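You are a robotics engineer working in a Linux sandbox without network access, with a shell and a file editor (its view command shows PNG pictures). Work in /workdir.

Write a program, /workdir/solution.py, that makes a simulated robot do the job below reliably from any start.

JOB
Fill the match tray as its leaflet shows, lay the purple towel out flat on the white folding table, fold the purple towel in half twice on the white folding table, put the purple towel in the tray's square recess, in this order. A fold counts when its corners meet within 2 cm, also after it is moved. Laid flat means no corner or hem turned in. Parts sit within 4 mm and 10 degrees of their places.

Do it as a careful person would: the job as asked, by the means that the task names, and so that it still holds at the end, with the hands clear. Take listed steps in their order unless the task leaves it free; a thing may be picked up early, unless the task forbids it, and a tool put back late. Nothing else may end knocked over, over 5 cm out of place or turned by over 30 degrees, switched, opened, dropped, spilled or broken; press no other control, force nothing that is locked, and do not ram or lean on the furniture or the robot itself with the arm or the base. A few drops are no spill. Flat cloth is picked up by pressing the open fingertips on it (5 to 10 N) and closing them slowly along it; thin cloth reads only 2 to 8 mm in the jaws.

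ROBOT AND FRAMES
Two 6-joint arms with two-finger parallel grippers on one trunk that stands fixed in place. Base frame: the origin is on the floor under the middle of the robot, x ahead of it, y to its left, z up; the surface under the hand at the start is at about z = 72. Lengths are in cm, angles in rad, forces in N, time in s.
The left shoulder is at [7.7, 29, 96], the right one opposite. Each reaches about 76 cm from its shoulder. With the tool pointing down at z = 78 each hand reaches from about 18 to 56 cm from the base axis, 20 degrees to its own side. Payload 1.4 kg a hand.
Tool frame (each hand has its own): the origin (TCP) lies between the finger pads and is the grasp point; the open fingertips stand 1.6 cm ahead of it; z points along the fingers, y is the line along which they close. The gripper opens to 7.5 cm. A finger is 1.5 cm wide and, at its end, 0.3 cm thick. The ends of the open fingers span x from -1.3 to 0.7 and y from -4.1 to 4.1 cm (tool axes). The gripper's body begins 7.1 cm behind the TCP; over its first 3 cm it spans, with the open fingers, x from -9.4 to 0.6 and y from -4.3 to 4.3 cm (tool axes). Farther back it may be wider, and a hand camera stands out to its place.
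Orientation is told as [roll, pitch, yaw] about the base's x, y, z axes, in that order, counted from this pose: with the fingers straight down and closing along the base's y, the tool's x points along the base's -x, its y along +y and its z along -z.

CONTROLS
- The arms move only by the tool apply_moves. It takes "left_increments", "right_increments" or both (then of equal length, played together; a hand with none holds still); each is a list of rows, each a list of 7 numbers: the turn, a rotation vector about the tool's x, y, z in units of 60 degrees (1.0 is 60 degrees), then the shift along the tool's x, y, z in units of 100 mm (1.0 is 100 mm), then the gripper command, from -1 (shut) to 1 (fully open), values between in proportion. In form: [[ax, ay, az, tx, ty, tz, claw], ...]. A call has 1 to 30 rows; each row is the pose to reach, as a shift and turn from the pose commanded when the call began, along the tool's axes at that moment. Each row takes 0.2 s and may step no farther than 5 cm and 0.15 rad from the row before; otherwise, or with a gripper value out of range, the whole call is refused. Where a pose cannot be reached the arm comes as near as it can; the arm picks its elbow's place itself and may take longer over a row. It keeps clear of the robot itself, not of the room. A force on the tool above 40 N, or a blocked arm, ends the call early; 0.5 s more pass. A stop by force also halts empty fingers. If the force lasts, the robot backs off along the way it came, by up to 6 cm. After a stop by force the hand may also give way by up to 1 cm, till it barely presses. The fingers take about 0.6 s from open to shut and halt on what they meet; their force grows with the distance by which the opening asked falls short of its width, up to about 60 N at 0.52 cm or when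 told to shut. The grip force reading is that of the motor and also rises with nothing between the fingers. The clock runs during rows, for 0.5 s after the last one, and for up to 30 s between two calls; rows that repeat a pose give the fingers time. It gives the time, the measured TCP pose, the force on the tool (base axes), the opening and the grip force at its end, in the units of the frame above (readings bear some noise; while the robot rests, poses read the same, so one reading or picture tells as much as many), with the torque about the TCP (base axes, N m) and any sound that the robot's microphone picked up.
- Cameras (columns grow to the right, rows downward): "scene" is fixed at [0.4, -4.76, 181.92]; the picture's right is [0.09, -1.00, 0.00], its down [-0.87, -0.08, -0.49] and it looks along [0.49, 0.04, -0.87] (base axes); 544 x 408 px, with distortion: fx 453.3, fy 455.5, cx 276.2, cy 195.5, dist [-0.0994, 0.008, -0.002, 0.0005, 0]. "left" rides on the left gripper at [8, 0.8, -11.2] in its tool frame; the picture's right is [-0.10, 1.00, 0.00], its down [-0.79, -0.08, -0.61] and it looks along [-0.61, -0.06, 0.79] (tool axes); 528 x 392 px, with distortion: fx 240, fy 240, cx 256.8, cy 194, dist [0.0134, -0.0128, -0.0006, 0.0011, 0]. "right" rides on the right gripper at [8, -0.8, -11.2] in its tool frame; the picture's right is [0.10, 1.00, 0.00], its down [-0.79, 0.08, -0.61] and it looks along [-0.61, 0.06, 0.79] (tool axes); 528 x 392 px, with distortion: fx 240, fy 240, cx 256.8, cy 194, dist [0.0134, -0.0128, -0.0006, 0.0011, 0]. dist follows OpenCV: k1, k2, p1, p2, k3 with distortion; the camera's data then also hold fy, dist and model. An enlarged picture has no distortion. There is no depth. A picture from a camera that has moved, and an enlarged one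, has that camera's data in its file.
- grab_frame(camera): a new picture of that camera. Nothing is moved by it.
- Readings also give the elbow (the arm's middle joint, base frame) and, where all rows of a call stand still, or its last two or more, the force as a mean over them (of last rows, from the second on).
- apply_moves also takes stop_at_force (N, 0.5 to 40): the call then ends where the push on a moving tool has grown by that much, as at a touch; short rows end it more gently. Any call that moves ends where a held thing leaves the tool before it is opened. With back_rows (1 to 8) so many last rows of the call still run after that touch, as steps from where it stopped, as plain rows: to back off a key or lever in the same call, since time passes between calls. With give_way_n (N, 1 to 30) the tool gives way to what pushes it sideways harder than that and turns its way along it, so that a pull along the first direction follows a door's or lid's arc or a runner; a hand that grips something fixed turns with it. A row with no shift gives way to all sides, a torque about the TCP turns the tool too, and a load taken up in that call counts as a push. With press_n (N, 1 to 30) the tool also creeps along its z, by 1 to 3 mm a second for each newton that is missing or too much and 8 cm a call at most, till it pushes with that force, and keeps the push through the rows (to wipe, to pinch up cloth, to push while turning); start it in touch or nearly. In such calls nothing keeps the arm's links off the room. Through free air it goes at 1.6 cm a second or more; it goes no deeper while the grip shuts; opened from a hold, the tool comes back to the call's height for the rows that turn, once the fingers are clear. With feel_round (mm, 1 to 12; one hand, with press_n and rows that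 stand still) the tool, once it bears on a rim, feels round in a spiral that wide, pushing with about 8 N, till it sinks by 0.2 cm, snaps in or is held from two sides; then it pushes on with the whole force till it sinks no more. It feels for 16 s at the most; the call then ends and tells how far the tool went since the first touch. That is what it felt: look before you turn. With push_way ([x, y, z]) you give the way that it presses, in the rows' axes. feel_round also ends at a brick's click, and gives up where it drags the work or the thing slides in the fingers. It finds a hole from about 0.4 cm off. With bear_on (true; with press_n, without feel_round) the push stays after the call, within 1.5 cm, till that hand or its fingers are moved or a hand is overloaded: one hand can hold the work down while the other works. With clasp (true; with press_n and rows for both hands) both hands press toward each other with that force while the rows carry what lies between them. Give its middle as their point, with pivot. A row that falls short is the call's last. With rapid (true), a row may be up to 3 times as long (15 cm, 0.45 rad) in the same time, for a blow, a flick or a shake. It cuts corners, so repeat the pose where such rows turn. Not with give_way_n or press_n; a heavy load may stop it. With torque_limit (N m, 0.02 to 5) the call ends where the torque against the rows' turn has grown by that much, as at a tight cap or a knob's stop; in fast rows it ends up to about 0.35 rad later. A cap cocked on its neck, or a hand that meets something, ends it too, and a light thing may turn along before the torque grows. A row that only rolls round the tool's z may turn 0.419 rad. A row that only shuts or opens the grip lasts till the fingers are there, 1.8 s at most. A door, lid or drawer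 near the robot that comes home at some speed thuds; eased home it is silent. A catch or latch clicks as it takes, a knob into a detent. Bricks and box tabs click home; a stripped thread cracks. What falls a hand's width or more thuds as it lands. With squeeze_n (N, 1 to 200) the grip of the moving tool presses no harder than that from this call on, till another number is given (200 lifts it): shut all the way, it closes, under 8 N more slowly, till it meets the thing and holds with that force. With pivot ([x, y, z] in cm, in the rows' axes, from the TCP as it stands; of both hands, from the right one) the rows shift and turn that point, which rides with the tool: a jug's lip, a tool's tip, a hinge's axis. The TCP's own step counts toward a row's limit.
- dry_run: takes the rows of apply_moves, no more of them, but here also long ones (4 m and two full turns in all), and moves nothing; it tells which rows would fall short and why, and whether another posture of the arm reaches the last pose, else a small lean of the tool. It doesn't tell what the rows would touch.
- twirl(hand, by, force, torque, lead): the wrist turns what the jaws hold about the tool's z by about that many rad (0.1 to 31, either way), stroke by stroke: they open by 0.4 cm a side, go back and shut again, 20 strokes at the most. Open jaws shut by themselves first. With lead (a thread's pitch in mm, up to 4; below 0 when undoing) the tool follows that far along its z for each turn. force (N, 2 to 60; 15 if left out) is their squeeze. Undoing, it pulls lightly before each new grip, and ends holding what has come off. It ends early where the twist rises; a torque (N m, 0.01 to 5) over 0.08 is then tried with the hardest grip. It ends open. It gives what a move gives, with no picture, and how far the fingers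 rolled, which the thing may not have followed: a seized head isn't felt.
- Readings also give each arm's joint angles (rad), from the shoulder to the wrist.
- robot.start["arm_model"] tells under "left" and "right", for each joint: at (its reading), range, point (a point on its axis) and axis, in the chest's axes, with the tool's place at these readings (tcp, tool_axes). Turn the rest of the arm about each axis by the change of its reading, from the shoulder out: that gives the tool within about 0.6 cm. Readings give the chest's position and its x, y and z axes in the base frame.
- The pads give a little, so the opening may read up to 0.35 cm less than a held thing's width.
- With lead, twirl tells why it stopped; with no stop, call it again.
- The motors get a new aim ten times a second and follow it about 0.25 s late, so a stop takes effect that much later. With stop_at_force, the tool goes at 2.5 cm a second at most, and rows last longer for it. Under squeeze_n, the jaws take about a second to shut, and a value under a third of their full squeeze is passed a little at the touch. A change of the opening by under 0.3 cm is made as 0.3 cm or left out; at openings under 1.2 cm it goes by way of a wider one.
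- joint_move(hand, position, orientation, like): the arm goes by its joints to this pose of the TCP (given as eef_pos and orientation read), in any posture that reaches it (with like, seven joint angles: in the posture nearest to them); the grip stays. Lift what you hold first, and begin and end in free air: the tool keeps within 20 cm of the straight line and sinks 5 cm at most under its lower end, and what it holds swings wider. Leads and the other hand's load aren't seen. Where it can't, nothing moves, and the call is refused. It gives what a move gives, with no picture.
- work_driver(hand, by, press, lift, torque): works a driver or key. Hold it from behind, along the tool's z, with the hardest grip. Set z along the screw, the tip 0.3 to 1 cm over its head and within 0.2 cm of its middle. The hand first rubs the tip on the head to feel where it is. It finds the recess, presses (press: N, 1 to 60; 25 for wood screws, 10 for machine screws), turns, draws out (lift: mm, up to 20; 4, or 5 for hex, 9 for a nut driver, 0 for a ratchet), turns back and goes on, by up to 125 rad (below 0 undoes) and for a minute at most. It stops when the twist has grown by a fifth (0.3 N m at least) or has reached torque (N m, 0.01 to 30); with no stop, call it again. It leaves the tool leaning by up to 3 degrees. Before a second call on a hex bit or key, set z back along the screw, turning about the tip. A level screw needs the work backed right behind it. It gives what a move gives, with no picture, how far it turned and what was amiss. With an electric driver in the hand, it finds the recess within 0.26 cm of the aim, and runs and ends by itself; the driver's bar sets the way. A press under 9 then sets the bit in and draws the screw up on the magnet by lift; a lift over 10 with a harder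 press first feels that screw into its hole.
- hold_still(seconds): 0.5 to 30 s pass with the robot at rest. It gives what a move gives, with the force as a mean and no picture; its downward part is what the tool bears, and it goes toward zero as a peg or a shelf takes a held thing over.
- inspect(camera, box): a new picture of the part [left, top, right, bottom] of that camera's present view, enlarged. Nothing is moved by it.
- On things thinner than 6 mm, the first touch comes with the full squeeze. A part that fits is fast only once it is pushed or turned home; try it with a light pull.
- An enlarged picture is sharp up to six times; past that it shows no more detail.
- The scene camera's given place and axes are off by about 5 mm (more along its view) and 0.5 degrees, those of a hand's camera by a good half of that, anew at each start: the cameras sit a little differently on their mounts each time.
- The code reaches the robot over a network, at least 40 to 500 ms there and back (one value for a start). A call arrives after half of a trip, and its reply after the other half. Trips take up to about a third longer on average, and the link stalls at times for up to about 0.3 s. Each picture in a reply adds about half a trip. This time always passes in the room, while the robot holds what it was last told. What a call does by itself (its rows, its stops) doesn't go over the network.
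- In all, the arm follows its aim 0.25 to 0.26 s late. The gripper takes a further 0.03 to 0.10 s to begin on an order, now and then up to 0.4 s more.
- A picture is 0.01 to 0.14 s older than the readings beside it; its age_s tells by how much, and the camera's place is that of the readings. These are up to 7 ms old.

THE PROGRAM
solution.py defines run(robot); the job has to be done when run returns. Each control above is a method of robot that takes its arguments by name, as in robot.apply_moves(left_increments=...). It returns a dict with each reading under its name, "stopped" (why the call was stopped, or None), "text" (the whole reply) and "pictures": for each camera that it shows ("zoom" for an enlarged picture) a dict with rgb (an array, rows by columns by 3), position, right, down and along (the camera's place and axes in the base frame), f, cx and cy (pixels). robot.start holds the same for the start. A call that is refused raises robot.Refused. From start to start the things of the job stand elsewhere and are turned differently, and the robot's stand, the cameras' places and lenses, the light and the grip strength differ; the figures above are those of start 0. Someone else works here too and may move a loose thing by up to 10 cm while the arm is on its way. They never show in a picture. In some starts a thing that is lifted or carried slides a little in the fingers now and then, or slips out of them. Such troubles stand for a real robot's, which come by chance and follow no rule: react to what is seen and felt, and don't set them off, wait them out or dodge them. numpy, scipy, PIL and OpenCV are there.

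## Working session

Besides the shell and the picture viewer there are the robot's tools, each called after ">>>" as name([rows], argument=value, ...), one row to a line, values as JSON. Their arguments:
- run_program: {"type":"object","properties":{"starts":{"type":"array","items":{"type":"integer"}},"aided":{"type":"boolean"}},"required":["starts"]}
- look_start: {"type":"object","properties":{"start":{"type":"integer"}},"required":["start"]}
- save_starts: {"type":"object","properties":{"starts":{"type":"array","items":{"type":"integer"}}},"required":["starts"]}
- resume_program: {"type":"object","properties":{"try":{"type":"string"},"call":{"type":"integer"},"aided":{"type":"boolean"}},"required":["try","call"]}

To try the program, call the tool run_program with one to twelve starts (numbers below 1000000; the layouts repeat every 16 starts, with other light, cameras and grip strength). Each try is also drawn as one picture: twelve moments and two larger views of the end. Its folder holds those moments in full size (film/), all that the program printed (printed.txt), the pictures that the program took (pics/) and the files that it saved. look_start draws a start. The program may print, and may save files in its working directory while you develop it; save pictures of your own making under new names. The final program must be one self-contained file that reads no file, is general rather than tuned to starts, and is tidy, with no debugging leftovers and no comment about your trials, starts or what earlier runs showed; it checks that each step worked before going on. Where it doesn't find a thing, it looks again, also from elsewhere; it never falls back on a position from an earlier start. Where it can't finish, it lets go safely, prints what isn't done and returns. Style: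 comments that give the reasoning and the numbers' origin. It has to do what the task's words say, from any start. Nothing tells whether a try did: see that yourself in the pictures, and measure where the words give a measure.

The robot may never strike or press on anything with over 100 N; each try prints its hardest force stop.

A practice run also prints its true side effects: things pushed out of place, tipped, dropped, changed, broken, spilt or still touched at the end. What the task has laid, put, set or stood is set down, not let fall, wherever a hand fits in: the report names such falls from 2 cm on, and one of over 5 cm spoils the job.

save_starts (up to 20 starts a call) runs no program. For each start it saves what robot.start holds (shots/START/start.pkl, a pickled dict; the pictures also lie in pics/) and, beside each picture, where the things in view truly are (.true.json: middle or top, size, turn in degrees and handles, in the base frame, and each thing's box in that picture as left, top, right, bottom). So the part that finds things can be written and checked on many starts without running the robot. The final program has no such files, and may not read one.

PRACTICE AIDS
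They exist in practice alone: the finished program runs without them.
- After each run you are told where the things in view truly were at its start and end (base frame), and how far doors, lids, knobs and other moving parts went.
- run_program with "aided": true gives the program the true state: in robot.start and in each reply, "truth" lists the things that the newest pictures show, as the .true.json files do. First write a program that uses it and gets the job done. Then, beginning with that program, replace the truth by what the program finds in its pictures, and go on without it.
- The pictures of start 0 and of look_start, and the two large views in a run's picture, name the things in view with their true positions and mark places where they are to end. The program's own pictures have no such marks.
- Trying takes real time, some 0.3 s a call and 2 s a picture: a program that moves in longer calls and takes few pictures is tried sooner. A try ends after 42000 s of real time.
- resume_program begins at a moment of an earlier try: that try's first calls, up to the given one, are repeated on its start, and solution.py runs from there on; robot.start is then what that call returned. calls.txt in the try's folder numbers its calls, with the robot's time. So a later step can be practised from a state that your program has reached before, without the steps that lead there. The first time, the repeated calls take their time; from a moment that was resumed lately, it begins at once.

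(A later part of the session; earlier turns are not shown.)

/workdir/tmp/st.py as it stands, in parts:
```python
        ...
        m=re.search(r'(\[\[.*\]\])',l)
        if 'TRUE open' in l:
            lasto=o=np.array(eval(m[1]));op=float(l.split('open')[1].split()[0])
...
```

>>> run_program(starts=[4,5,12,20,21,28,36,37,44,52,53,60], aided=true)

```text
start 4: the program ran to its end; ended at 349 s after 178 calls; force stops 0; side effects: none; picture: runs/044_start4/film.png
truly, at the start (base frame, cm): red match ball middle [26.0, -6.0, 75.8], turned -90.0 degrees; yellow match ball middle [34.0, -6.0, 75.8], turned -90.0 degrees; white match ball middle [44.7, -11.8, 75.1], turned -9.0 degrees; blue match chalk middle [25.7, 9.4, 73.3], turned -170.0 degrees; green match chalk middle [26.9, 4.0, 73.3], turned 47.0 degrees; sand shot timer middle [36.0, 4.0, 74.5], turned 8.0 degrees; capped tip pick middle [25.6, -13.5, 74.1], turned -20.0 degrees; round tip shaper middle [34.4, -12.9, 73.5], turned -36.0 degrees; purple towel middle [58.7, -4.6, 73.8], its own corners [[51.8, -5.5, 72.4], [57.3, -12.7, 72.4], [62.6, -12.3, 72.3], [63.9, 9.1, 72.7]], 41% lying open; white folding table top [54.0, 30.0, 72.0], turned -90.0 degrees; tray's square recess top [33.0, -29.9, 72.4], turned -90.0 degrees; black ball rest middle [34.0, -6.0, 72.6], turned -90.0 degrees; wooden match tray middle [39.5, -29.9, 72.9], turned -90.0 degrees
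truly, at the end (base frame, cm): red match ball middle [26.0, -6.0, 75.8], turned -90.0 degrees; yellow match ball middle [34.0, -6.0, 75.8], turned -90.0 degrees; white match ball middle [44.7, -11.8, 75.1], turned -9.0 degrees; blue match chalk middle [25.7, 9.4, 73.3], turned -170.0 degrees; green match chalk middle [26.9, 4.0, 73.3], turned 47.0 degrees; sand shot timer middle [36.0, 4.0, 74.5], turned 8.0 degrees; capped tip pick middle [25.6, -13.5, 74.1], turned -20.0 degrees; round tip shaper middle [34.4, -12.9, 73.5], turned -36.0 degrees; purple towel middle [44.7, 21.9, 72.3], its own corners [[28.6, 14.6, 73.3], [52.4, 5.3, 72.3], [60.9, 29.4, 72.3], [36.8, 38.4, 72.4]], 100% lying open; white folding table top [54.0, 30.0, 72.0], turned -90.0 degrees; tray's square recess top [33.0, -29.9, 72.4], turned -90.0 degrees; green t-shirt middle [36.9, 62.0, 75.5], its own corners (two of the hem, then the upper outer ends) [[28.8, 62.5, 72.2], [36.4, 64.3, 72.1], [38.5, 52.2, 72.1], [30.8, 69.3, 72.3]], the middle of its top edge [46.1, 56.7, 72.2], 17% lying open; wooden match tray middle [39.5, -29.9, 72.9], turned -90.0 degrees
Stopped, because dev cap. Not done: lay the towel flat, fold it in half, fold it in half again, put it in the recess.
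maxH 36.59 max3 36.59

start 5: the program ran to its end; ended at 458 s after 223 calls; force stops 0; side effects: none; picture: runs/044_start5/film.png
truly, at the start (base frame, cm): red match ball middle [21.0, -11.0, 75.8], turned -90.0 degrees; yellow match ball middle [28.7, -18.0, 75.1], turned 3.0 degrees; white match ball middle [43.7, -10.0, 75.1], turned -14.0 degrees; blue match chalk middle [18.2, 7.3, 73.3], turned -127.0 degrees; green match chalk middle [24.4, -0.5, 73.3], turned 61.0 degrees; sand shot timer middle [35.4, -17.7, 74.5], turned -98.0 degrees; capped tip pick middle [30.8, 1.4, 74.1], turned 61.0 degrees; round tip shaper middle [42.4, -18.8, 73.5], turned -80.0 degrees; purple towel middle [53.7, -7.1, 73.9], its own corners [[48.2, -7.6, 72.4], [53.3, -16.6, 72.5], [58.4, -14.7, 72.3], [57.6, 4.3, 72.8]], 36% lying open; white folding table top [49.0, 25.0, 72.0], turned -90.0 degrees; tray's square recess top [28.0, -34.9, 72.4], turned -90.0 degrees; black ball rest middle [29.0, -11.0, 72.6], turned -90.0 degrees; wooden match tray middle [34.5, -34.9, 72.9], turned -90.0 degrees
truly, at the end (base frame, cm): red match ball middle [21.0, -11.0, 75.8], turned -90.0 degrees; yellow match ball middle [28.7, -18.0, 75.1], turned 3.0 degrees; white match ball middle [43.7, -10.0, 75.1], turned -14.0 degrees; blue match chalk middle [18.2, 7.3, 73.3], turned -127.0 degrees; green match chalk middle [24.4, -0.5, 73.3], turned 61.0 degrees; sand shot timer middle [35.4, -17.7, 74.5], turned -98.0 degrees; capped tip pick middle [29.7, 1.3, 74.1], turned 77.0 degrees; purple towel middle [42.0, 9.8, 72.4], its own corners [[54.8, -2.8, 72.4], [55.0, 22.0, 72.6], [29.5, 22.6, 73.0], [30.1, -2.3, 75.1]], 100% lying open; white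 folding table top [49.0, 25.0, 72.0], turned -90.0 degrees; tray's square recess top [28.0, -34.9, 72.4], turned -90.0 degrees; green t-shirt middle [31.9, 57.0, 75.5], its own corners (two of the hem, then the upper outer ends) [[23.8, 57.5, 72.2], [31.4, 59.3, 72.1], [33.5, 47.2, 72.1], [25.8, 64.3, 72.3]], the middle of its top edge [41.1, 51.7, 72.2], 17% lying open; wooden match tray middle [34.5, -34.9, 72.9], turned -90.0 degrees; folded green t-shirt middle [32.3, 86.5, 75.1], turned -89.0 degrees; folded green t-shirt middle [33.2, 85.8, 73.0], turned -91.0 degrees
Stopped, because dev cap. Not done: lay the towel flat, fold it in half, fold it in half again, put it in the recess.
maxH 35.85 max3 35.86

start 12: the program ran to its end; ended at 355 s after 208 calls; force stops 0; side effects: none; picture: runs/044_start12/film.png
truly, at the start (base frame, cm): red match ball middle [19.7, -15.6, 75.8], turned -89.0 degrees; yellow match ball middle [36.2, -4.8, 75.1], turned -25.0 degrees; white match ball middle [44.0, -18.5, 75.1], turned -142.0 degrees; blue match chalk middle [45.8, -25.3, 73.3], turned 113.0 degrees; green match chalk middle [26.3, -23.4, 73.3], turned -165.0 degrees; sand shot timer middle [31.3, -22.9, 74.5], turned 16.0 degrees; capped tip pick middle [24.4, 0.0, 74.1], turned -43.0 degrees; round tip shaper middle [54.4, -26.1, 73.5], turned -79.0 degrees; purple towel middle [53.2, -11.8, 74.0], its own corners [[47.9, -12.4, 72.4], [52.5, -21.3, 72.5], [57.7, -19.5, 72.3], [57.6, -0.7, 72.8]], 36% lying open; white folding table top [49.0, 20.0, 72.0], turned -90.0 degrees; tray's square recess top [28.0, -39.9, 72.4], turned -90.0 degrees; wooden match tray middle [34.5, -39.9, 72.9], turned -90.0 degrees; black ball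 rest middle [27.7, -15.5, 72.6], turned -89.0 degrees; match tray leaflet middle [74.1, -30.6, 85.3], turned -89.0 degrees
truly, at the end (base frame, cm): red match ball middle [19.7, -15.6, 75.8], turned -89.0 degrees; yellow match ball middle [36.2, -4.8, 75.1], turned -25.0 degrees; white match ball middle [44.0, -18.5, 75.1], turned -142.0 degrees; blue match chalk middle [45.8, -25.3, 73.3], turned 113.0 degrees; green match chalk middle [26.3, -23.4, 73.3], turned -165.0 degrees; sand shot timer middle [31.3, -22.9, 74.5], turned 16.0 degrees; capped tip pick middle [24.4, 0.0, 74.1], turned -43.0 degrees; round tip shaper middle [54.4, -26.1, 73.5], turned -79.0 degrees; purple towel middle [36.3, 21.3, 73.2], its own corners [[31.7, 27.7, 74.4], [31.3, 28.7, 73.1], [31.9, 28.4, 72.9], [31.6, 28.6, 72.4]], 27% lying open; white folding table top [49.0, 20.0, 72.0], turned -90.0 degrees; tray's square recess top [28.0, -39.9, 72.4], turned -90.0 degrees; green t-shirt middle [31.9, 52.0, 75.5], its own corners (two of the hem, then the upper outer ends) [[23.8, 52.5, 72.2], [31.4, 54.3, 72.1], [33.5, 42.2, 72.1], [25.8, 59.3, 72.3]], the middle of its top edge [41.1, 46.7, 72.2], 17% lying open; wooden match tray middle [34.5, -39.9, 72.9], turned -90.0 degrees; folded green t-shirt middle [32.3, 81.5, 75.1], turned -89.0 degrees; folded green t-shirt middle [33.2, 80.8, 73.0], turned -91.0 degrees
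Stopped, because dev cap. Not done: put it in the recess.
maxH 1.08 max3 2.20

start 20: the program ran to its end; ended at 302 s after 184 calls; force stops 0; side effects: none; picture: runs/044_start20/film.png
truly, at the start (base frame, cm): red match ball middle [26.0, -6.0, 75.8], turned -90.0 degrees; yellow match ball middle [34.0, -6.0, 75.8], turned -90.0 degrees; white match ball middle [44.7, -11.8, 75.1], turned -9.0 degrees; blue match chalk middle [25.7, 9.4, 73.3], turned -170.0 degrees; green match chalk middle [26.9, 4.0, 73.3], turned 47.0 degrees; sand shot timer middle [36.0, 4.0, 74.5], turned 8.0 degrees; capped tip pick middle [25.6, -13.5, 74.1], turned -20.0 degrees; round tip shaper middle [34.4, -12.9, 73.5], turned -36.0 degrees; purple towel middle [58.7, -4.6, 73.8], its own corners [[51.8, -5.5, 72.4], [57.3, -12.7, 72.4], [62.6, -12.3, 72.3], [63.9, 9.1, 72.7]], 41% lying open; white folding table top [54.0, 30.0, 72.0], turned -90.0 degrees; tray's square recess top [33.0, -29.9, 72.4], turned -90.0 degrees; black ball rest middle [34.0, -6.0, 72.6], turned -90.0 degrees; wooden match tray middle [39.5, -29.9, 72.9], turned -90.0 degrees
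truly, at the end (base frame, cm): red match ball middle [26.0, -6.0, 75.8], turned -90.0 degrees; yellow match ball middle [34.0, -6.0, 75.8], turned -90.0 degrees; white match ball middle [44.7, -11.8, 75.1], turned -9.0 degrees; blue match chalk middle [25.7, 9.4, 73.3], turned -170.0 degrees; green match chalk middle [26.9, 4.0, 73.3], turned 47.0 degrees; sand shot timer middle [36.0, 4.0, 74.5], turned 8.0 degrees; capped tip pick middle [25.6, -13.5, 74.1], turned -20.0 degrees; round tip shaper middle [34.4, -12.9, 73.5], turned -36.0 degrees; purple towel middle [46.1, 20.2, 72.3], its own corners [[30.2, 11.8, 72.5], [54.2, 4.0, 72.3], [62.0, 28.1, 72.9], [37.9, 36.4, 72.7]], 100% lying open; white folding table top [54.0, 30.0, 72.0], turned -90.0 degrees; tray's square recess top [33.0, -29.9, 72.4], turned -90.0 degrees; green t-shirt middle [36.9, 62.0, 75.5], its own corners (two of the hem, then the upper outer ends) [[28.8, 62.5, 72.2], [36.4, 64.3, 72.1], [38.5, 52.2, 72.1], [30.8, 69.3, 72.3]], the middle of its top edge [46.1, 56.7, 72.2], 17% lying open; wooden match tray middle [39.5, -29.9, 72.9], turned -90.0 degrees
Stopped, because dev cap. Not done: fold it in half, fold it in half again, put it in the recess.
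maxH 36.27 max3 36.27

start 21: the program ran to its end; ended at 345 s after 167 calls; force stops 0; side effects: none; picture: runs/044_start21/film.png
truly, at the start (base frame, cm): red match ball middle [21.0, -11.0, 75.8], turned -90.0 degrees; yellow match ball middle [28.7, -18.0, 75.1], turned 3.0 degrees; white match ball middle [43.7, -10.0, 75.1], turned -14.0 degrees; blue match chalk middle [18.2, 7.3, 73.3], turned -127.0 degrees; green match chalk middle [24.4, -0.5, 73.3], turned 61.0 degrees; sand shot timer middle [35.4, -17.7, 74.5], turned -98.0 degrees; capped tip pick middle [30.8, 1.4, 74.1], turned 61.0 degrees; round tip shaper middle [42.4, -18.8, 73.5], turned -80.0 degrees; purple towel middle [53.7, -7.1, 73.9], its own corners [[48.2, -7.6, 72.4], [53.3, -16.6, 72.5], [58.4, -14.7, 72.3], [57.6, 4.3, 72.8]], 36% lying open; white folding table top [49.0, 25.0, 72.0], turned -90.0 degrees; tray's square recess top [28.0, -34.9, 72.4], turned -90.0 degrees; black ball rest middle [29.0, -11.0, 72.6], turned -90.0 degrees; wooden match tray middle [34.5, -34.9, 72.9], turned -90.0 degrees
truly, at the end (base frame, cm): red match ball middle [21.0, -11.0, 75.8], turned -90.0 degrees; yellow match ball middle [28.7, -18.0, 75.1], turned 3.0 degrees; white match ball middle [43.7, -10.0, 75.1], turned -14.0 degrees; blue match chalk middle [18.2, 7.3, 73.3], turned -127.0 degrees; green match chalk middle [24.4, -0.5, 73.3], turned 61.0 degrees; sand shot timer middle [35.4, -17.7, 74.5], turned -98.0 degrees; capped tip pick middle [30.8, 1.4, 74.1], turned 61.0 degrees; round tip shaper middle [42.4, -18.8, 73.5], turned -80.0 degrees; purple towel middle [41.5, 17.3, 72.3], its own corners [[27.8, 5.4, 72.3], [53.5, 4.1, 72.3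], [55.5, 28.7, 72.3], [29.8, 31.0, 72.4]], 100% lying open; white folding table top [49.0, 25.0, 72.0], turned -90.0 degrees; tray's square recess top [28.0, -34.9, 72.4], turned -90.0 degrees; green t-shirt middle [31.9, 57.0, 75.5], its own corners (two of the hem, then the upper outer ends) [[23.8, 57.5, 72.2], [31.4, 59.3, 72.1], [33.5, 47.2, 72.1], [25.8, 64.3, 72.3]], the middle of its top edge [41.1, 51.7, 72.2], 17% lying open; wooden match tray middle [34.5, -34.9, 72.9], turned -90.0 degrees; folded green t-shirt middle [32.3, 86.5, 75.1], turned -89.0 degrees; folded green t-shirt middle [33.2, 85.8, 73.0], turned -91.0 degrees
Stopped, because dev cap. Not done: fold it in half, fold it in half again, put it in the recess.
maxH 36.20 max3 36.20

start 28: the program ran to its end; ended at 324 s after 181 calls; force stops 0; side effects: none; picture: runs/044_start28/film.png
truly, at the start (base frame, cm): red match ball middle [19.7, -15.6, 75.8], turned -89.0 degrees; yellow match ball middle [36.2, -4.8, 75.1], turned -25.0 degrees; white match ball middle [44.0, -18.5, 75.1], turned -142.0 degrees; blue match chalk middle [45.8, -25.3, 73.3], turned 113.0 degrees; green match chalk middle [26.3, -23.4, 73.3], turned -165.0 degrees; sand shot timer middle [31.3, -22.9, 74.5], turned 16.0 degrees; capped tip pick middle [24.4, 0.0, 74.1], turned -43.0 degrees; round tip shaper middle [54.4, -26.1, 73.5], turned -79.0 degrees; purple towel middle [53.2, -11.8, 74.0], its own corners [[47.9, -12.4, 72.4], [52.5, -21.3, 72.5], [57.7, -19.5, 72.3], [57.6, -0.7, 72.8]], 36% lying open; white folding table top [49.0, 20.0, 72.0], turned -90.0 degrees; tray's square recess top [28.0, -39.9, 72.4], turned -90.0 degrees; black ball rest middle [27.7,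 -15.5, 72.6], turned -89.0 degrees; wooden match tray middle [34.5, -39.9, 72.9], turned -90.0 degrees
truly, at the end (base frame, cm): red match ball middle [19.7, -15.6, 75.8], turned -89.0 degrees; yellow match ball middle [36.2, -4.8, 75.1], turned -25.0 degrees; white match ball middle [44.0, -18.5, 75.1], turned -142.0 degrees; blue match chalk middle [45.8, -25.3, 73.3], turned 113.0 degrees; green match chalk middle [26.3, -23.4, 73.3], turned -165.0 degrees; sand shot timer middle [31.3, -22.9, 74.5], turned 16.0 degrees; capped tip pick middle [24.4, 0.0, 74.1], turned -43.0 degrees; round tip shaper middle [54.4, -26.1, 73.5], turned -79.0 degrees; purple towel middle [35.2, 15.2, 72.7], its own corners [[27.9, 3.0, 72.4], [27.8, 3.4, 73.8], [31.2, 28.8, 72.9], [30.1, 28.4, 72.4]], 51% lying open; white folding table top [49.0, 20.0, 72.0], turned -90.0 degrees; tray's square recess top [28.0, -39.9, 72.4], turned -90.0 degrees; green t-shirt middle [31.9, 52.0, 75.5], its own corners (two of the hem, then the upper outer ends) [[23.8, 52.5, 72.2], [31.4, 54.3, 72.1], [33.5, 42.2, 72.1], [25.8, 59.3, 72.3]], the middle of its top edge [41.1, 46.7, 72.2], 17% lying open; wooden match tray middle [34.5, -39.9, 72.9], turned -90.0 degrees; folded green t-shirt middle [32.3, 81.5, 75.1], turned -89.0 degrees; folded green t-shirt middle [33.2, 80.8, 73.0], turned -91.0 degrees
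Stopped, because dev cap. Not done: fold it in half again, put it in the recess.
maxH 26.01 max3 26.01

start 36: the program ran to its end; ended at 334 s after 167 calls; force stops 0; side effects: none; picture: runs/044_start36/film.png
truly, at the start (base frame, cm): red match ball middle [26.0, -6.0, 75.8], turned -90.0 degrees; yellow match ball middle [34.0, -6.0, 75.8], turned -90.0 degrees; white match ball middle [44.7, -11.8, 75.1], turned -9.0 degrees; blue match chalk middle [25.7, 9.4, 73.3], turned -170.0 degrees; green match chalk middle [26.9, 4.0, 73.3], turned 47.0 degrees; sand shot timer middle [36.0, 4.0, 74.5], turned 8.0 degrees; capped tip pick middle [25.6, -13.5, 74.1], turned -20.0 degrees; round tip shaper middle [34.4, -12.9, 73.5], turned -36.0 degrees; purple towel middle [58.7, -4.6, 73.8], its own corners [[51.8, -5.5, 72.4], [57.3, -12.7, 72.4], [62.6, -12.3, 72.3], [63.9, 9.1, 72.7]], 41% lying open; white folding table top [54.0, 30.0, 72.0], turned -90.0 degrees; tray's square recess top [33.0, -29.9, 72.4], turned -90.0 degrees; black ball rest middle [34.0, -6.0, 72.6], turned -90.0 degrees; wooden match tray middle [39.5, -29.9, 72.9], turned -90.0 degrees; match tray leaflet middle [79.2, -19.2, 85.3], turned -87.0 degrees
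truly, at the end (base frame, cm): red match ball middle [26.0, -6.0, 75.8], turned -90.0 degrees; yellow match ball middle [34.0, -6.0, 75.8], turned -90.0 degrees; white match ball middle [44.7, -11.8, 75.1], turned -9.0 degrees; blue match chalk middle [25.7, 9.4, 73.3], turned -170.0 degrees; green match chalk middle [26.9, 4.0, 73.3], turned 47.0 degrees; sand shot timer middle [36.0, 4.0, 74.5], turned 8.0 degrees; capped tip pick middle [25.6, -13.5, 74.1], turned -20.0 degrees; round tip shaper middle [34.4, -12.9, 73.5], turned -36.0 degrees; purple towel middle [44.8, 20.9, 72.3], its own corners [[28.5, 13.3, 72.3], [52.8, 4.6, 72.3], [61.0, 28.5, 72.6], [37.0, 37.5, 72.3]], 100% lying open; white folding table top [54.0, 30.0, 72.0], turned -90.0 degrees; tray's square recess top [33.0, -29.9, 72.4], turned -90.0 degrees; green t-shirt middle [36.9, 62.0, 75.5], its own corners (two of the hem, then the upper outer ends) [[28.8, 62.5, 72.2], [36.4, 64.3, 72.1], [38.5, 52.2, 72.1], [30.8, 69.3, 72.3]], the middle of its top edge [46.1, 56.7, 72.2], 17% lying open; wooden match tray middle [39.5, -29.9, 72.9], turned -90.0 degrees
Stopped, because dev cap. Not done: fold it in half, fold it in half again, put it in the recess.
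maxH 36.50 max3 36.50

start 37: the program ran to its end; ended at 318 s after 185 calls; force stops 0; side effects: none; picture: runs/044_start37/film.png
truly, at the start (base frame, cm): red match ball middle [21.0, -11.0, 75.8], turned -90.0 degrees; yellow match ball middle [28.7, -18.0, 75.1], turned 3.0 degrees; white match ball middle [43.7, -10.0, 75.1], turned -14.0 degrees; blue match chalk middle [18.2, 7.3, 73.3], turned -127.0 degrees; green match chalk middle [24.4, -0.5, 73.3], turned 61.0 degrees; sand shot timer middle [35.4, -17.7, 74.5], turned -98.0 degrees; capped tip pick middle [30.8, 1.4, 74.1], turned 61.0 degrees; round tip shaper middle [42.4, -18.8, 73.5], turned -80.0 degrees; purple towel middle [53.7, -7.1, 73.9], its own corners [[48.2, -7.6, 72.4], [53.3, -16.6, 72.5], [58.4, -14.7, 72.3], [57.6, 4.3, 72.8]], 36% lying open; white folding table top [49.0, 25.0, 72.0], turned -90.0 degrees; tray's square recess top [28.0, -34.9, 72.4], turned -90.0 degrees; black ball rest middle [29.0, -11.0, 72.6], turned -90.0 degrees; wooden match tray middle [34.5, -34.9, 72.9], turned -90.0 degrees; match tray leaflet middle [73.8, -26.5, 85.3], turned -91.0 degrees
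truly, at the end (base frame, cm): red match ball middle [21.0, -11.0, 75.8], turned -90.0 degrees; yellow match ball middle [28.7, -18.0, 75.1], turned 3.0 degrees; white match ball middle [43.7, -10.0, 75.1], turned -14.0 degrees; blue match chalk middle [18.2, 7.3, 73.3], turned -127.0 degrees; green match chalk middle [24.4, -0.5, 73.3], turned 61.0 degrees; sand shot timer middle [35.4, -17.7, 74.5], turned -98.0 degrees; capped tip pick middle [30.8, 1.4, 74.1], turned 61.0 degrees; round tip shaper middle [42.4, -18.8, 73.5], turned -80.0 degrees; purple towel middle [34.7, 16.3, 72.6], its own corners [[26.6, 4.8, 72.4], [26.4, 5.1, 73.8], [31.2, 30.0, 73.0], [30.6, 29.9, 72.6]], 51% lying open; white folding table top [49.0, 25.0, 72.0], turned -90.0 degrees; tray's square recess top [28.0, -34.9, 72.4], turned -90.0 degrees; green t-shirt middle [31.9, 57.0, 75.5], its own corners (two of the hem, then the upper outer ends) [[23.8, 57.5, 72.2], [31.4, 59.3, 72.1], [33.5, 47.2, 72.1], [25.8, 64.3, 72.3]], the middle of its top edge [41.1, 51.7, 72.2], 17% lying open; wooden match tray middle [34.5, -34.9, 72.9], turned -90.0 degrees; folded green t-shirt middle [32.3, 86.5, 75.1], turned -89.0 degrees; folded green t-shirt middle [33.2, 85.8, 73.0], turned -91.0 degrees
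Stopped, because dev cap. Not done: fold it in half again, put it in the recess.
maxH 25.62 max3 25.62

start 44: the program ran to its end; ended at 366 s after 202 calls; force stops 0; side effects: none; picture: runs/044_start44/film.png
truly, at the start (base frame, cm): red match ball middle [19.7, -15.6, 75.8], turned -89.0 degrees; yellow match ball middle [36.2, -4.8, 75.1], turned -25.0 degrees; white match ball middle [44.0, -18.5, 75.1], turned -142.0 degrees; blue match chalk middle [45.8, -25.3, 73.3], turned 113.0 degrees; green match chalk middle [26.3, -23.4, 73.3], turned -165.0 degrees; sand shot timer middle [31.3, -22.9, 74.5], turned 16.0 degrees; capped tip pick middle [24.4, 0.0, 74.1], turned -43.0 degrees; round tip shaper middle [54.4, -26.1, 73.5], turned -79.0 degrees; purple towel middle [53.2, -11.8, 74.0], its own corners [[47.9, -12.4, 72.4], [52.5, -21.3, 72.5], [57.7, -19.5, 72.3], [57.6, -0.7, 72.8]], 36% lying open; white folding table top [49.0, 20.0, 72.0], turned -90.0 degrees; tray's square recess top [28.0, -39.9, 72.4], turned -90.0 degrees; black ball rest middle [27.7, -15.5, 72.6], turned -89.0 degrees; wooden match tray middle [34.5, -39.9, 72.9], turned -90.0 degrees
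truly, at the end (base frame, cm): red match ball middle [19.7, -15.6, 75.8], turned -89.0 degrees; yellow match ball middle [36.2, -4.8, 75.1], turned -25.0 degrees; white match ball middle [44.0, -18.5, 75.1], turned -142.0 degrees; blue match chalk middle [45.8, -25.3, 73.3], turned 113.0 degrees; green match chalk middle [26.3, -23.4, 73.3], turned -165.0 degrees; sand shot timer middle [31.3, -22.9, 74.5], turned 16.0 degrees; capped tip pick middle [24.4, 0.0, 74.1], turned -43.0 degrees; round tip shaper middle [54.4, -26.1, 73.5], turned -79.0 degrees; purple towel middle [33.5, 14.5, 72.7], its own corners [[22.8, 5.1, 72.4], [21.5, 6.8, 72.8], [33.6, 28.1, 73.1], [33.8, 28.1, 72.3]], 51% lying open; white folding table top [49.0, 20.0, 72.0], turned -90.0 degrees; tray's square recess top [28.0, -39.9, 72.4], turned -90.0 degrees; green t-shirt middle [31.9, 52.0, 75.5], its own corners (two of the hem, then the upper outer ends) [[23.8, 52.5, 72.2], [31.4, 54.3, 72.1], [33.5, 42.2, 72.1], [25.8, 59.3, 72.3]], the middle of its top edge [41.1, 46.7, 72.2], 17% lying open; wooden match tray middle [34.5, -39.9, 72.9], turned -90.0 degrees; folded green t-shirt middle [32.3, 81.5, 75.1], turned -89.0 degrees; folded green t-shirt middle [33.2, 80.8, 73.0], turned -91.0 degrees
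Stopped, because dev cap. Not done: fold it in half again, put it in the recess.
maxH 25.50 max3 25.50

start 52: the program ran to its end; ended at 373 s after 186 calls; force stops 0; side effects: none; picture: runs/044_start52/film.png
truly, at the start (base frame, cm): red match ball middle [26.0, -6.0, 75.8], turned -90.0 degrees; yellow match ball middle [34.0, -6.0, 75.8], turned -90.0 degrees; white match ball middle [44.7, -11.8, 75.1], turned -9.0 degrees; blue match chalk middle [25.7, 9.4, 73.3], turned -170.0 degrees; green match chalk middle [26.9, 4.0, 73.3], turned 47.0 degrees; sand shot timer middle [36.0, 4.0, 74.5], turned 8.0 degrees; capped tip pick middle [25.6, -13.5, 74.1], turned -20.0 degrees; round tip shaper middle [34.4, -12.9, 73.5], turned -36.0 degrees; purple towel middle [58.7, -4.6, 73.8], its own corners [[51.8, -5.5, 72.4], [57.3, -12.7, 72.4], [62.6, -12.3, 72.3], [63.9, 9.1, 72.7]], 41% lying open; white folding table top [54.0, 30.0, 72.0], turned -90.0 degrees; tray's square recess top [33.0, -29.9, 72.4], turned -90.0 degrees; black ball rest middle [34.0, -6.0, 72.6], turned -90.0 degrees; wooden match tray middle [39.5, -29.9, 72.9], turned -90.0 degrees
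truly, at the end (base frame, cm): red match ball middle [26.0, -6.0, 75.8], turned -90.0 degrees; yellow match ball middle [34.0, -6.0, 75.8], turned -90.0 degrees; white match ball middle [44.7, -11.8, 75.1], turned -9.0 degrees; blue match chalk middle [25.7, 9.4, 73.3], turned -170.0 degrees; green match chalk middle [26.9, 4.0, 73.3], turned 47.0 degrees; sand shot timer middle [36.0, 4.0, 74.5], turned 8.0 degrees; capped tip pick middle [25.6, -13.5, 74.1], turned -20.0 degrees; round tip shaper middle [34.4, -12.9, 73.5], turned -36.0 degrees; purple towel middle [38.3, 23.4, 72.7], its own corners [[28.4, 13.4, 72.4], [28.5, 14.5, 73.7], [38.2, 36.6, 73.5], [35.8, 37.6, 72.3]], 52% lying open; white folding table top [54.0, 30.0, 72.0], turned -90.0 degrees; tray's square recess top [33.0, -29.9, 72.4], turned -90.0 degrees; green t-shirt middle [36.9, 62.0, 75.5], its own corners (two of the hem, then the upper outer ends) [[28.8, 62.5, 72.2], [36.4, 64.3, 72.1], [38.5, 52.2, 72.1], [30.8, 69.3, 72.3]], the middle of its top edge [46.1, 56.7, 72.2], 17% lying open; wooden match tray middle [39.5, -29.9, 72.9], turned -90.0 degrees
Stopped, because dev cap. Not done: fold it in half again, put it in the recess.
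maxH 25.31 max3 25.31

start 53: the program ran to its end; ended at 403 s after 196 calls; force stops 0; side effects: none; picture: runs/044_start53/film.png
truly, at the start (base frame, cm): red match ball middle [21.0, -11.0, 75.8], turned -90.0 degrees; yellow match ball middle [28.7, -18.0, 75.1], turned 3.0 degrees; white match ball middle [43.7, -10.0, 75.1], turned -14.0 degrees; blue match chalk middle [18.2, 7.3, 73.3], turned -127.0 degrees; green match chalk middle [24.4, -0.5, 73.3], turned 61.0 degrees; sand shot timer middle [35.4, -17.7, 74.5], turned -98.0 degrees; capped tip pick middle [30.8, 1.4, 74.1], turned 61.0 degrees; round tip shaper middle [42.4, -18.8, 73.5], turned -80.0 degrees; purple towel middle [53.7, -7.1, 73.9], its own corners [[48.2, -7.6, 72.4], [53.3, -16.6, 72.5], [58.4, -14.7, 72.3], [57.6, 4.3, 72.8]], 36% lying open; white folding table top [49.0, 25.0, 72.0], turned -90.0 degrees; tray's square recess top [28.0, -34.9, 72.4], turned -90.0 degrees; black ball rest middle [29.0, -11.0, 72.6], turned -90.0 degrees; wooden match tray middle [34.5, -34.9, 72.9], turned -90.0 degrees
truly, at the end (base frame, cm): red match ball middle [21.0, -11.0, 75.8], turned -90.0 degrees; yellow match ball middle [28.7, -18.0, 75.1], turned 3.0 degrees; white match ball middle [43.7, -10.0, 75.1], turned -14.0 degrees; blue match chalk middle [18.2, 7.3, 73.3], turned -127.0 degrees; green match chalk middle [24.4, -0.5, 73.3], turned 61.0 degrees; sand shot timer middle [35.4, -17.7, 74.5], turned -98.0 degrees; capped tip pick middle [30.8, 1.4, 74.1], turned 61.0 degrees; round tip shaper middle [42.4, -18.8, 73.5], turned -80.0 degrees; purple towel middle [40.5, 17.5, 72.5], its own corners [[29.5, 6.2, 73.2], [51.7, 12.2, 72.3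], [54.4, 28.2, 72.8], [28.8, 30.5, 72.4]], 85% lying open; white folding table top [49.0, 25.0, 72.0], turned -90.0 degrees; tray's square recess top [28.0, -34.9, 72.4], turned -90.0 degrees; green t-shirt middle [31.9, 57.0, 75.5], its own corners (two of the hem, then the upper outer ends) [[23.8, 57.5, 72.2], [31.4, 59.3, 72.1], [33.5, 47.2, 72.1], [25.8, 64.3, 72.3]], the middle of its top edge [41.1, 51.7, 72.2], 17% lying open; wooden match tray middle [34.5, -34.9, 72.9], turned -90.0 degrees; folded green t-shirt middle [32.3, 86.5, 75.1], turned -89.0 degrees; folded green t-shirt middle [33.2, 85.8, 73.0], turned -91.0 degrees
Stopped, because dev cap. Not done: lay the towel flat, fold it in half, fold it in half again, put it in the recess.
maxH 33.23 max3 33.23

start 60: the program ran to its end; ended at 365 s after 199 calls; force stops 0; side effects: none; picture: runs/044_start60/film.png
truly, at the start (base frame, cm): red match ball middle [19.7, -15.6, 75.8], turned -89.0 degrees; yellow match ball middle [36.2, -4.8, 75.1], turned -25.0 degrees; white match ball middle [44.0, -18.5, 75.1], turned -142.0 degrees; blue match chalk middle [45.8, -25.3, 73.3], turned 113.0 degrees; green match chalk middle [26.3, -23.4, 73.3], turned -165.0 degrees; sand shot timer middle [31.3, -22.9, 74.5], turned 16.0 degrees; capped tip pick middle [24.4, 0.0, 74.1], turned -43.0 degrees; round tip shaper middle [54.4, -26.1, 73.5], turned -79.0 degrees; purple towel middle [53.2, -11.8, 74.0], its own corners [[47.9, -12.4, 72.4], [52.5, -21.3, 72.5], [57.7, -19.5, 72.3], [57.6, -0.7, 72.8]], 36% lying open; white folding table top [49.0, 20.0, 72.0], turned -90.0 degrees; tray's square recess top [28.0, -39.9, 72.4], turned -90.0 degrees; black ball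 rest middle [27.7, -15.5, 72.6], turned -89.0 degrees; wooden match tray middle [34.5, -39.9, 72.9], turned -90.0 degrees; match tray leaflet middle [74.1, -30.6, 85.3], turned -89.0 degrees
truly, at the end (base frame, cm): red match ball middle [19.7, -15.6, 75.8], turned -89.0 degrees; yellow match ball middle [36.2, -4.8, 75.1], turned -25.0 degrees; white match ball middle [44.0, -18.5, 75.1], turned -142.0 degrees; blue match chalk middle [45.8, -25.3, 73.3], turned 113.0 degrees; green match chalk middle [26.3, -23.4, 73.3], turned -165.0 degrees; sand shot timer middle [31.3, -22.9, 74.5], turned 16.0 degrees; capped tip pick middle [24.4, 0.0, 74.1], turned -43.0 degrees; round tip shaper middle [54.4, -26.1, 73.5], turned -79.0 degrees; purple towel middle [35.2, 9.6, 73.2], its own corners [[27.9, 2.2, 72.3], [27.8, 2.4, 73.7], [28.7, 4.6, 73.8], [29.3, 17.3, 73.3]], 34% lying open; white folding table top [49.0, 20.0, 72.0], turned -90.0 degrees; tray's square recess top [28.0, -39.9, 72.4], turned -90.0 degrees; green t-shirt middle [31.9, 52.0, 75.5], its own corners (two of the hem, then the upper outer ends) [[23.8, 52.5, 72.2], [31.4, 54.3, 72.1], [33.5, 42.2, 72.1], [25.8, 59.3, 72.3]], the middle of its top edge [41.1, 46.7, 72.2], 17% lying open; wooden match tray middle [34.5, -39.9, 72.9], turned -90.0 degrees; folded green t-shirt middle [32.3, 81.5, 75.1], turned -89.0 degrees; folded green t-shirt middle [33.2, 80.8, 73.0], turned -91.0 degrees
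Stopped, because dev cap. Not done: fold it in half again, put it in the recess.
maxH 15.16 max3 15.20
```

```bash
cd /workdir; for s in 4 5 12 20 21 28 36 37 44 52 53 60; do echo "== $s"; grep -E "\] (spread|fold|unfold|FORCED|pinch|corners_meet|put_down|see_packet|scoop|STOPPED)|TRUE open" runs/044_start$s/dev.txt | sed -E 's/\(\x27tip.*//; s/\x27tip\x27, array\([^)]*\), \x27bite\x27, array\([^)]*\)//g; s/top [0-9.]+ \[\[.*\]\]//; s/ +/ /g' | cut -c1-110 | awk '{printf "%s; ", $0} END{print ""}' | sed -E 's/max3 [0-9.]+//g; s/TRUE open/o/g' | cut -c1-1500; done
```

```text
== 4
 o 0.41 maxH 22.78 ; [ 100.6 415 p20] pinch [('left', (10, 41), 'gap', 0.39, )]; [ 111.1 527 p21] spread None;  o 0.62 maxH 30.03 ; [ 134.8 724 p25] pinch [('left', (10, 18), 'gap', 0.45, ), ('right', (48, 25), 'gap', 0.31, )]; [ 152.6 909 p26] spread None;  o 0.79 maxH 32.88 ; [ 180.8 1010 p30] pinch [('left', (-91, 18), 'gap', 0.45, ), ('right', (-262, 25), 'gap', 0.43, )]; [ 200.1 1175 p31] spread None;  o 1.0 maxH 36.34 ; [ 229.9 1278 p35] pinch [('left', (-263, -15), 'gap', 0.34, ), ('right', (67, 36), 'gap', 0.36, )]; [ 246.2 1429 p39] fold True;  o 0.51 maxH 25.76 ; [ 254.6 1458 p43] FORCED 1 True; [ 277.0 1623 p45] pinch [('left', (-105, 18), 'gap', 0.39, ), ('right', (65, 31), 'gap', 0.37, )]; [ 288.6 1858 p47] unfold True 1 False {2: 0.35, 4: 0.0};  o 1.0 maxH 36.22 ; [ 298.5 1895 p49] fold False; [ 319.7 1987 p51] pinch [('left', (68, 2), 'gap', 0.46, ), ('right', (-46, 2), 'gap', 0.32, )]; [ 339.2 2166 p52] spread None;  o 1.0 maxH 36.59 ; 
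== 5
 o 0.36 maxH 21.34 ; [ 107.7 446 p21] pinch [('left', (11, 25), 'gap', 0.44, )]; [ 117.2 552 p22] spread None;  o 0.54 maxH 31.08 ; [ 167.7 786 p28] pinch [('left', (-116, 25), 'gap', 0.33, ), ('right', (54, 36), 'gap', 0.44, )]; [ 186.0 1023 p29] spread None;  o 0.68 maxH 33.98 ; [ 254.6 1301 p36] pinch RAISED Mishap(); [ 254.6 1301 p36] spread RAISED Mishap(); [ 259.1 1328 p36] put_down None;  o 0.69 maxH 33.96 ; [ 327.5 1580 p42] pinch [('left', (-43, 25), 'gap', 0.33, ), ('right', (30, 31), 'gap', 0.48, )]; [ 343.4 1850 p43] spread RAISED Mishap(); [ 347.7 1908 p43] put_down None;  o 0.99 maxH 35.83 ; [ 402.7 2085 p49] pinch [('left', (-92, 10), 'gap', 0.37, ), ('right', (87, 36), 'gap', 0.48, )]; [ 420.6 2238 p50] spread None;  o 1.0 maxH 35.85 ; 
== 12
 o 0.36 maxH 21.22 ; [ 101.6 469 p21] pinch [('left', (-10, 31), 'gap', 0.53, )]; [ 111.1 572 p22] spread None;  o 0.58 maxH 31.18 ; [ 169.2 903 p29] pinch [('left', (-120, 10), 'gap', 0.44, ), ('right', (-15, 18), 'gap', 0.42, )]; [ 186.9 1048 p30] spread None;  o 1.0 maxH 36.20 ; [ 215.1 1145 p34] pinch [('left', (-103, 25), 'gap', 0.42, ), ('right', (77, 25), 'gap', 0.33, )]; [ 229.4 1282 p38] fold True;  o 0.51 maxH 25.71 ; [ 238.4 1309 p41] FORCED 1 False; [ 258.1 1392 p43] pinch [('left', (-102, 18), 'gap', 0.4, ), ('right', (78, 31), 'gap', 0.46, )]; [ 268.7 1490 p45] unfold True 1 False {2: 0.35, 4: 0.0};  o 0.99 maxH 36.06 ; [ 296.8 1596 p49] pinch [('left', (-102, 25), 'gap', 0.44, ), ('right', (78, 31), 'gap', 0.44, )]; [ 311.6 1885 p53] fold True;  o 0.51 maxH 25.94 ; [ 336.6 2026 p58] pinch [('left', (-10, 18), 'gap', 0.73, )]; [ 350.3 2175 p60] fold True;  o 0.27 maxH 1.08 ; 
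== 20
 o 0.41 maxH 22.78 ; [ 96.5 426 p21] pinch [('left', (11, 41), 'gap', 0.48, )]; [ 105.7 542 p22] spread None;  o 0.66 maxH 30.42 ; [ 126.1 660 p26] pinch [('left', (84, 2), 'gap', 0.44, ), ('right', (-250, 41), 'gap', 0.44, )]; [ 144.9 923 p27] spread None;  o 0.99 maxH 36.01 ; [ 169.7 1020 p31] pinch [('left', (-263, -15), 'gap', 0.39, ), ('right', (57, 31), 'gap', 0.41, )]; [ 183.2 1160 p35] fold True;  o 0.52 maxH 25.71 ; [ 209.6 1267 p40] pinch [('left', (-111, 10), 'gap', 0.32, ), ('right', (69, 36), 'gap', 0.41, )]; [ 219.6 1352 p42] unfold True 1 False {2: 0.6, 4: 0.4};  o 0.99 maxH 36.27 ; [ 245.6 1444 p46] pinch [('left', (-258, -7), 'gap', 0.44, ), ('right', (72, 41), 'gap', 0.41, )]; [ 259.0 1597 p50] fold True;  o 0.52 maxH 25.91 ; [ 284.3 1798 p56] pinch [('left', (50, -15), 'gap', 0.32, ), ('right', (70, 31), 'gap', 0.35, )]; [ 294.4 1983 p58] unfold True 1 False {2: 0.6, 4: 0.4};  o 1.0 maxH 36.27 ; 
== 21
 o 0.36 maxH 21.34 ; [ 104.2 459 p20] pinch [('left', (21, 31), 'gap', 0.42, )]; [ 114.9 589 p21] spread None;  o 0.56 maxH 30.90 ; [ 168.0 853 p27] pinch [('left', (-123, 10), 'gap', 0.39, ), ('right', (57, 36), 'gap', 0.73, )]; [ 188.2 1071 p28] spread None;  o 0.78 maxH 34.02 ; [ 221.3 1195 p32] pinch [('left', (52, 2), 'gap', 0.5, ), ('right', (-222, 18), 'gap', 0.45, )]; [ 242.8 1393 p33] spread None;  o 1.0 maxH 35.97 ; [ 271.6 1490 p37] pinch [('left', (-95, 10), 'gap', 0.45, ), ('right', (85, 41), 'gap', 0.48, )]; [ 288.7 1763 p41] fold True;  o 0.51 maxH 25.64 ; [ 297.8 1812 p45] FORCED 1 True; [ 322.0 2003 p47] pinch [('left', (-93, 18), 'gap', 0.34, ), ('right', (87, 31), 'gap', 0.34, )]; [ 334.0 2130 p49] unfold True 1 False {2: 0.6, 4: 0.4};  o 1.0 maxH 36.20 ; 
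== 28
 o 0.36 maxH 21.22 ; [ 91.0 458 p20] pinch [('left', (-10, 31), 'gap', 0.49, )]; [ 100.6 576 p21] spread None;  o 0.58 maxH 31.26 ; [ 148.2 830 p27] pinch [('left', (-118, 25), 'gap', 0.38, ), ('right', (62, 25), 'gap', 0.38, )]; [ 166.1 1018 p28] spread None;  o 0.87 maxH 33.96 ; [ 195.2 1129 p32] pinch [('left', (-88, 31), 'gap', 0.42, ), ('right', (-256, 18), 'gap', 0.37, )]; [ 212.1 1285 p33] spread None;  o 0.99 maxH 35.98 ; [ 240.1 1377 p37] pinch [('left', (-97, 10), 'gap', 0.44, ), ('right', (83, 36), 'gap', 0.4, )]; [ 254.3 1508 p41] fold True;  o 0.52 maxH 25.96 ; [ 276.9 1628 p46] pinch [('left', (-7, 10), 'gap', 0.7, )]; [ 290.8 1960 p48] fold True;  o 0.27 maxH 1.14 ; [ 294.9 1981 p51] FORCED 2 True; [ 307.0 2078 p52] pinch [('left', (-4, 10), 'gap', 0.66, )]; [ 317.8 2189 p53] unfold True 2 False {2: 0.6, 4: 0.4};  o 0.51 maxH 26.01 ; 
== 36
 o 0.41 maxH 22.78 ; [ 113.5 442 p21] pinch [('left', (10, 41), 'gap', 0.38, )]; [ 124.1 555 p22] spread None;  o 0.62 maxH 29.93 ; [ 151.0 774 p26] pinch [('left', (7, 18), 'gap', 0.38, ), ('right', (45, 31), 'gap', 0.52, )]; [ 170.7 966 p27] spread None;  o 0.98 maxH 35.74 ; [ 201.4 1076 p31] pinch [('left', (-106, 18), 'gap', 0.42, ), ('right', (71, 31), 'gap', 0.44, )]; [ 221.3 1248 p32] spread None;  o 1.0 maxH 36.29 ; [ 251.6 1352 p36] pinch [('left', (-263, -7), 'gap', 0.42, ), ('right', (67, 41), 'gap', 0.48, )]; [ 268.1 1522 p40] fold True;  o 0.52 maxH 25.72 ; [ 276.6 1569 p44] FORCED 1 True; [ 310.0 1948 p47] pinch [('left', (-103, 10), 'gap', 0.36, ), ('right', (67, 36), 'gap', 0.42, )]; [ 322.2 2076 p49] unfold True 1 False {2: 0.85, 4: 0.2};  o 1.0 maxH 36.50 ; 
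== 37
 o 0.36 maxH 21.34 ; [ 91.3 430 p20] pinch [('left', (21, 31), 'gap', 0.28, )]; [ 100.5 557 p21] spread None;  o 0.58 maxH 31.17 ; [ 145.9 792 p27] pinch [('left', (-125, 10), 'gap', 0.45, ), ('right', (55, 36), 'gap', 0.53, )]; [ 163.3 984 p28] spread None;  o 0.85 maxH 33.28 ; [ 190.2 1087 p32] pinch [('left', (-103, 18), 'gap', 0.4, ), ('right', (-267, 25), 'gap', 0.35, )]; [ 207.9 1253 p33] spread None;  o 1.0 maxH 36.20 ; [ 234.4 1346 p37] pinch [('left', (-99, 18), 'gap', 0.45, ), ('right', (71, 31), 'gap', 0.4, )]; [ 248.1 1475 p41] fold True;  o 0.51 maxH 26.01 ; [ 270.3 1565 p46] pinch [('left', (1, 2), 'gap', 0.8, )]; [ 282.6 1827 p48] fold True;  o 0.27 maxH 1.49 ; [ 287.6 1852 p51] FORCED 2 True; [ 301.9 2015 p52] pinch [('left', (-31, 2), 'gap', 0.65, )]; [ 312.3 2137 p53] unfold True 2 False {2: 0.85, 4: 0.2};  o 0.51 maxH 25.62 ; 
== 44
 o 0.36 maxH 21.22 ; [ 99.4 438 p20] pinch [('left', (-10, 31), 'gap', 0.47, )]; [ 109.6 554 p21] spread None;  o 0.58 maxH 30.88 ; [ 158.8 788 p27] pinch [('left', (-121, 18), 'gap', 0.37, ), ('right', (55, 25), 'gap', 0.43, )]; [ 177.6 973 p28] spread None;  o 0.99 maxH 35.83 ; [ 206.7 1069 p32] pinch [('left', (-99, 25), 'gap', 0.43, ), ('right', (81, 31), 'gap', 0.34, )]; [ 222.6 1218 p36] fold True;  o 0.51 maxH 25.73 ; [ 231.7 1245 p40] FORCED 1 True; [ 250.5 1328 p42] pinch [('left', (-99, 18), 'gap', 0.28, ), ('right', (71, 31), 'gap', 0.37, )]; [ 261.7 1432 p44] unfold True 1 False {2: 0.85, 4: 0.2};  o 1.0 maxH 36.36 ; [ 290.8 1568 p48] pinch [('left', (-101, 18), 'gap', 0.4, ), ('right', (79, 31), 'gap', 0.47, )]; [ 306.9 1859 p52] fold True;  o 0.51 maxH 25.61 ; [ 350.4 2142 p59] pinch RAISED Mishap(); [ 350.4 2142 p59] unfold RAISED Mishap(); [ 355.0 2166 p59] put_down None;  o 0.51 maxH 25.50 ; 
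== 52
 o 0.41 maxH 22.78 ; [ 94.2 403 p20] pinch [('left', (10, 41), 'gap', 0.39, )]; [ 104.2 511 p21] spread None;  o 0.62 maxH 29.93 ; [ 118.7 555 p23] pinch RAISED Mishap(); [ 118.7 555 p23] spread RAISED Mishap(); [ 118.7 555 p23] put_down None;  o 0.62 maxH 29.93 ; [ 183.0 832 p29] pinch [('left', (8, 18), 'gap', 0.44, ), ('right', (56, 31), 'gap', 0.39, )]; [ 200.1 991 p30] spread None;  o 0.91 maxH 35.51 ; [ 251.1 1140 p36] pinch [('left', (-103, 18), 'gap', 0.45, ), ('right', (75, 25), 'gap', 0.45, )]; [ 269.7 1287 p37] spread None;  o 1.0 maxH 36.32 ; [ 303.9 1394 p41] pinch [('left', (-264, -15), 'gap', 0.33, ), ('right', (56, 31), 'gap', 0.44, )]; [ 318.9 1593 p45] fold True;  o 0.53 maxH 25.83 ; [ 359.0 1998 p51] pinch RAISED Mishap(); [ 359.0 1998 p51] unfold RAISED Mishap(); [ 363.4 2029 p51] put_down None;  o 0.52 maxH 25.31 ; 
== 53
 o 0.36 maxH 21.34 ; [ 106.3 495 p21] pinch [('left', (21, 31), 'gap', 0.42, )]; [ 116.1 604 p22] spread None;  o 0.58 maxH 30.91 ; [ 162.9 832 p28] pinch [('left', (-118, 18), 'gap', 0.22, ), ('right', (52, 36), 'gap', 0.31, )]; [ 180.0 993 p29] spread None;  o 0.75 maxH 33.73 ; [ 211.7 1127 p33] pinch [('left', (-95, 18), 'gap', 0.51, ), ('right', (85, 36), 'gap', 0.4, )]; [ 230.3 1325 p34] spread None;  o 0.78 maxH 33.74 ; [ 282.5 1518 p40] pinch [('left', (54, 10), 'gap', 0.46, ), ('right', (7, 18), 'gap', 0.44, )]; [ 301.1 1856 p41] spread None;  o 0.74 maxH 28.60 ; [ 353.3 2100 p47] pinch [('left', (-116, 25), 'gap', 0.44, ), ('right', (64, 31), 'gap', 0.53, )]; [ 370.0 2227 p48] spread None;  o 0.85 maxH 33.23 ; 
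== 60
 o 0.36 maxH 21.22 ; [ 103.3 440 p21] pinch [('left', (-10, 31), 'gap', 0.49, )]; [ 113.0 551 p22] spread None;  o 0.57 maxH 30.96 ; [ 160.5 781 p28] pinch [('left', (-119, 18), 'gap', 0.49, ), ('right', (61, 31), 'gap', 0.46, )]; [ 179.7 960 p29] spread None;  o 0.9 maxH 34.95 ; [ 206.7 1059 p33] pinch [('left', (-96, 31), 'gap', 0.49, ), ('right', (-261, 18), 'gap', 0.46, )]; [ 225.0 1219 p34] spread None;  o 1.0 maxH 36.22 ; [ 252.8 1306 p38] pinch [('left', (-98, 18), 'gap', 0.46, ), ('right', (82, 31), 'gap', 0.57, )]; [ 267.6 1432 p42] fold True;  o 0.51 maxH 25.60 ; [ 292.2 1564 p47] pinch [('left', (-6, 10), 'gap', 0.76, )]; [ 306.4 1850 p49] fold True;  o 0.27 maxH 1.20 ; [ 310.5 1870 p52] FORCED 2 True; [ 324.2 1976 p53] pinch [('left', (-5, 10), 'gap', 0.84, )]; [ 334.8 2088 p54] unfold True 2 False {2: 0.6, 4: 0.2};  o 0.34 maxH 15.16 ; 
```

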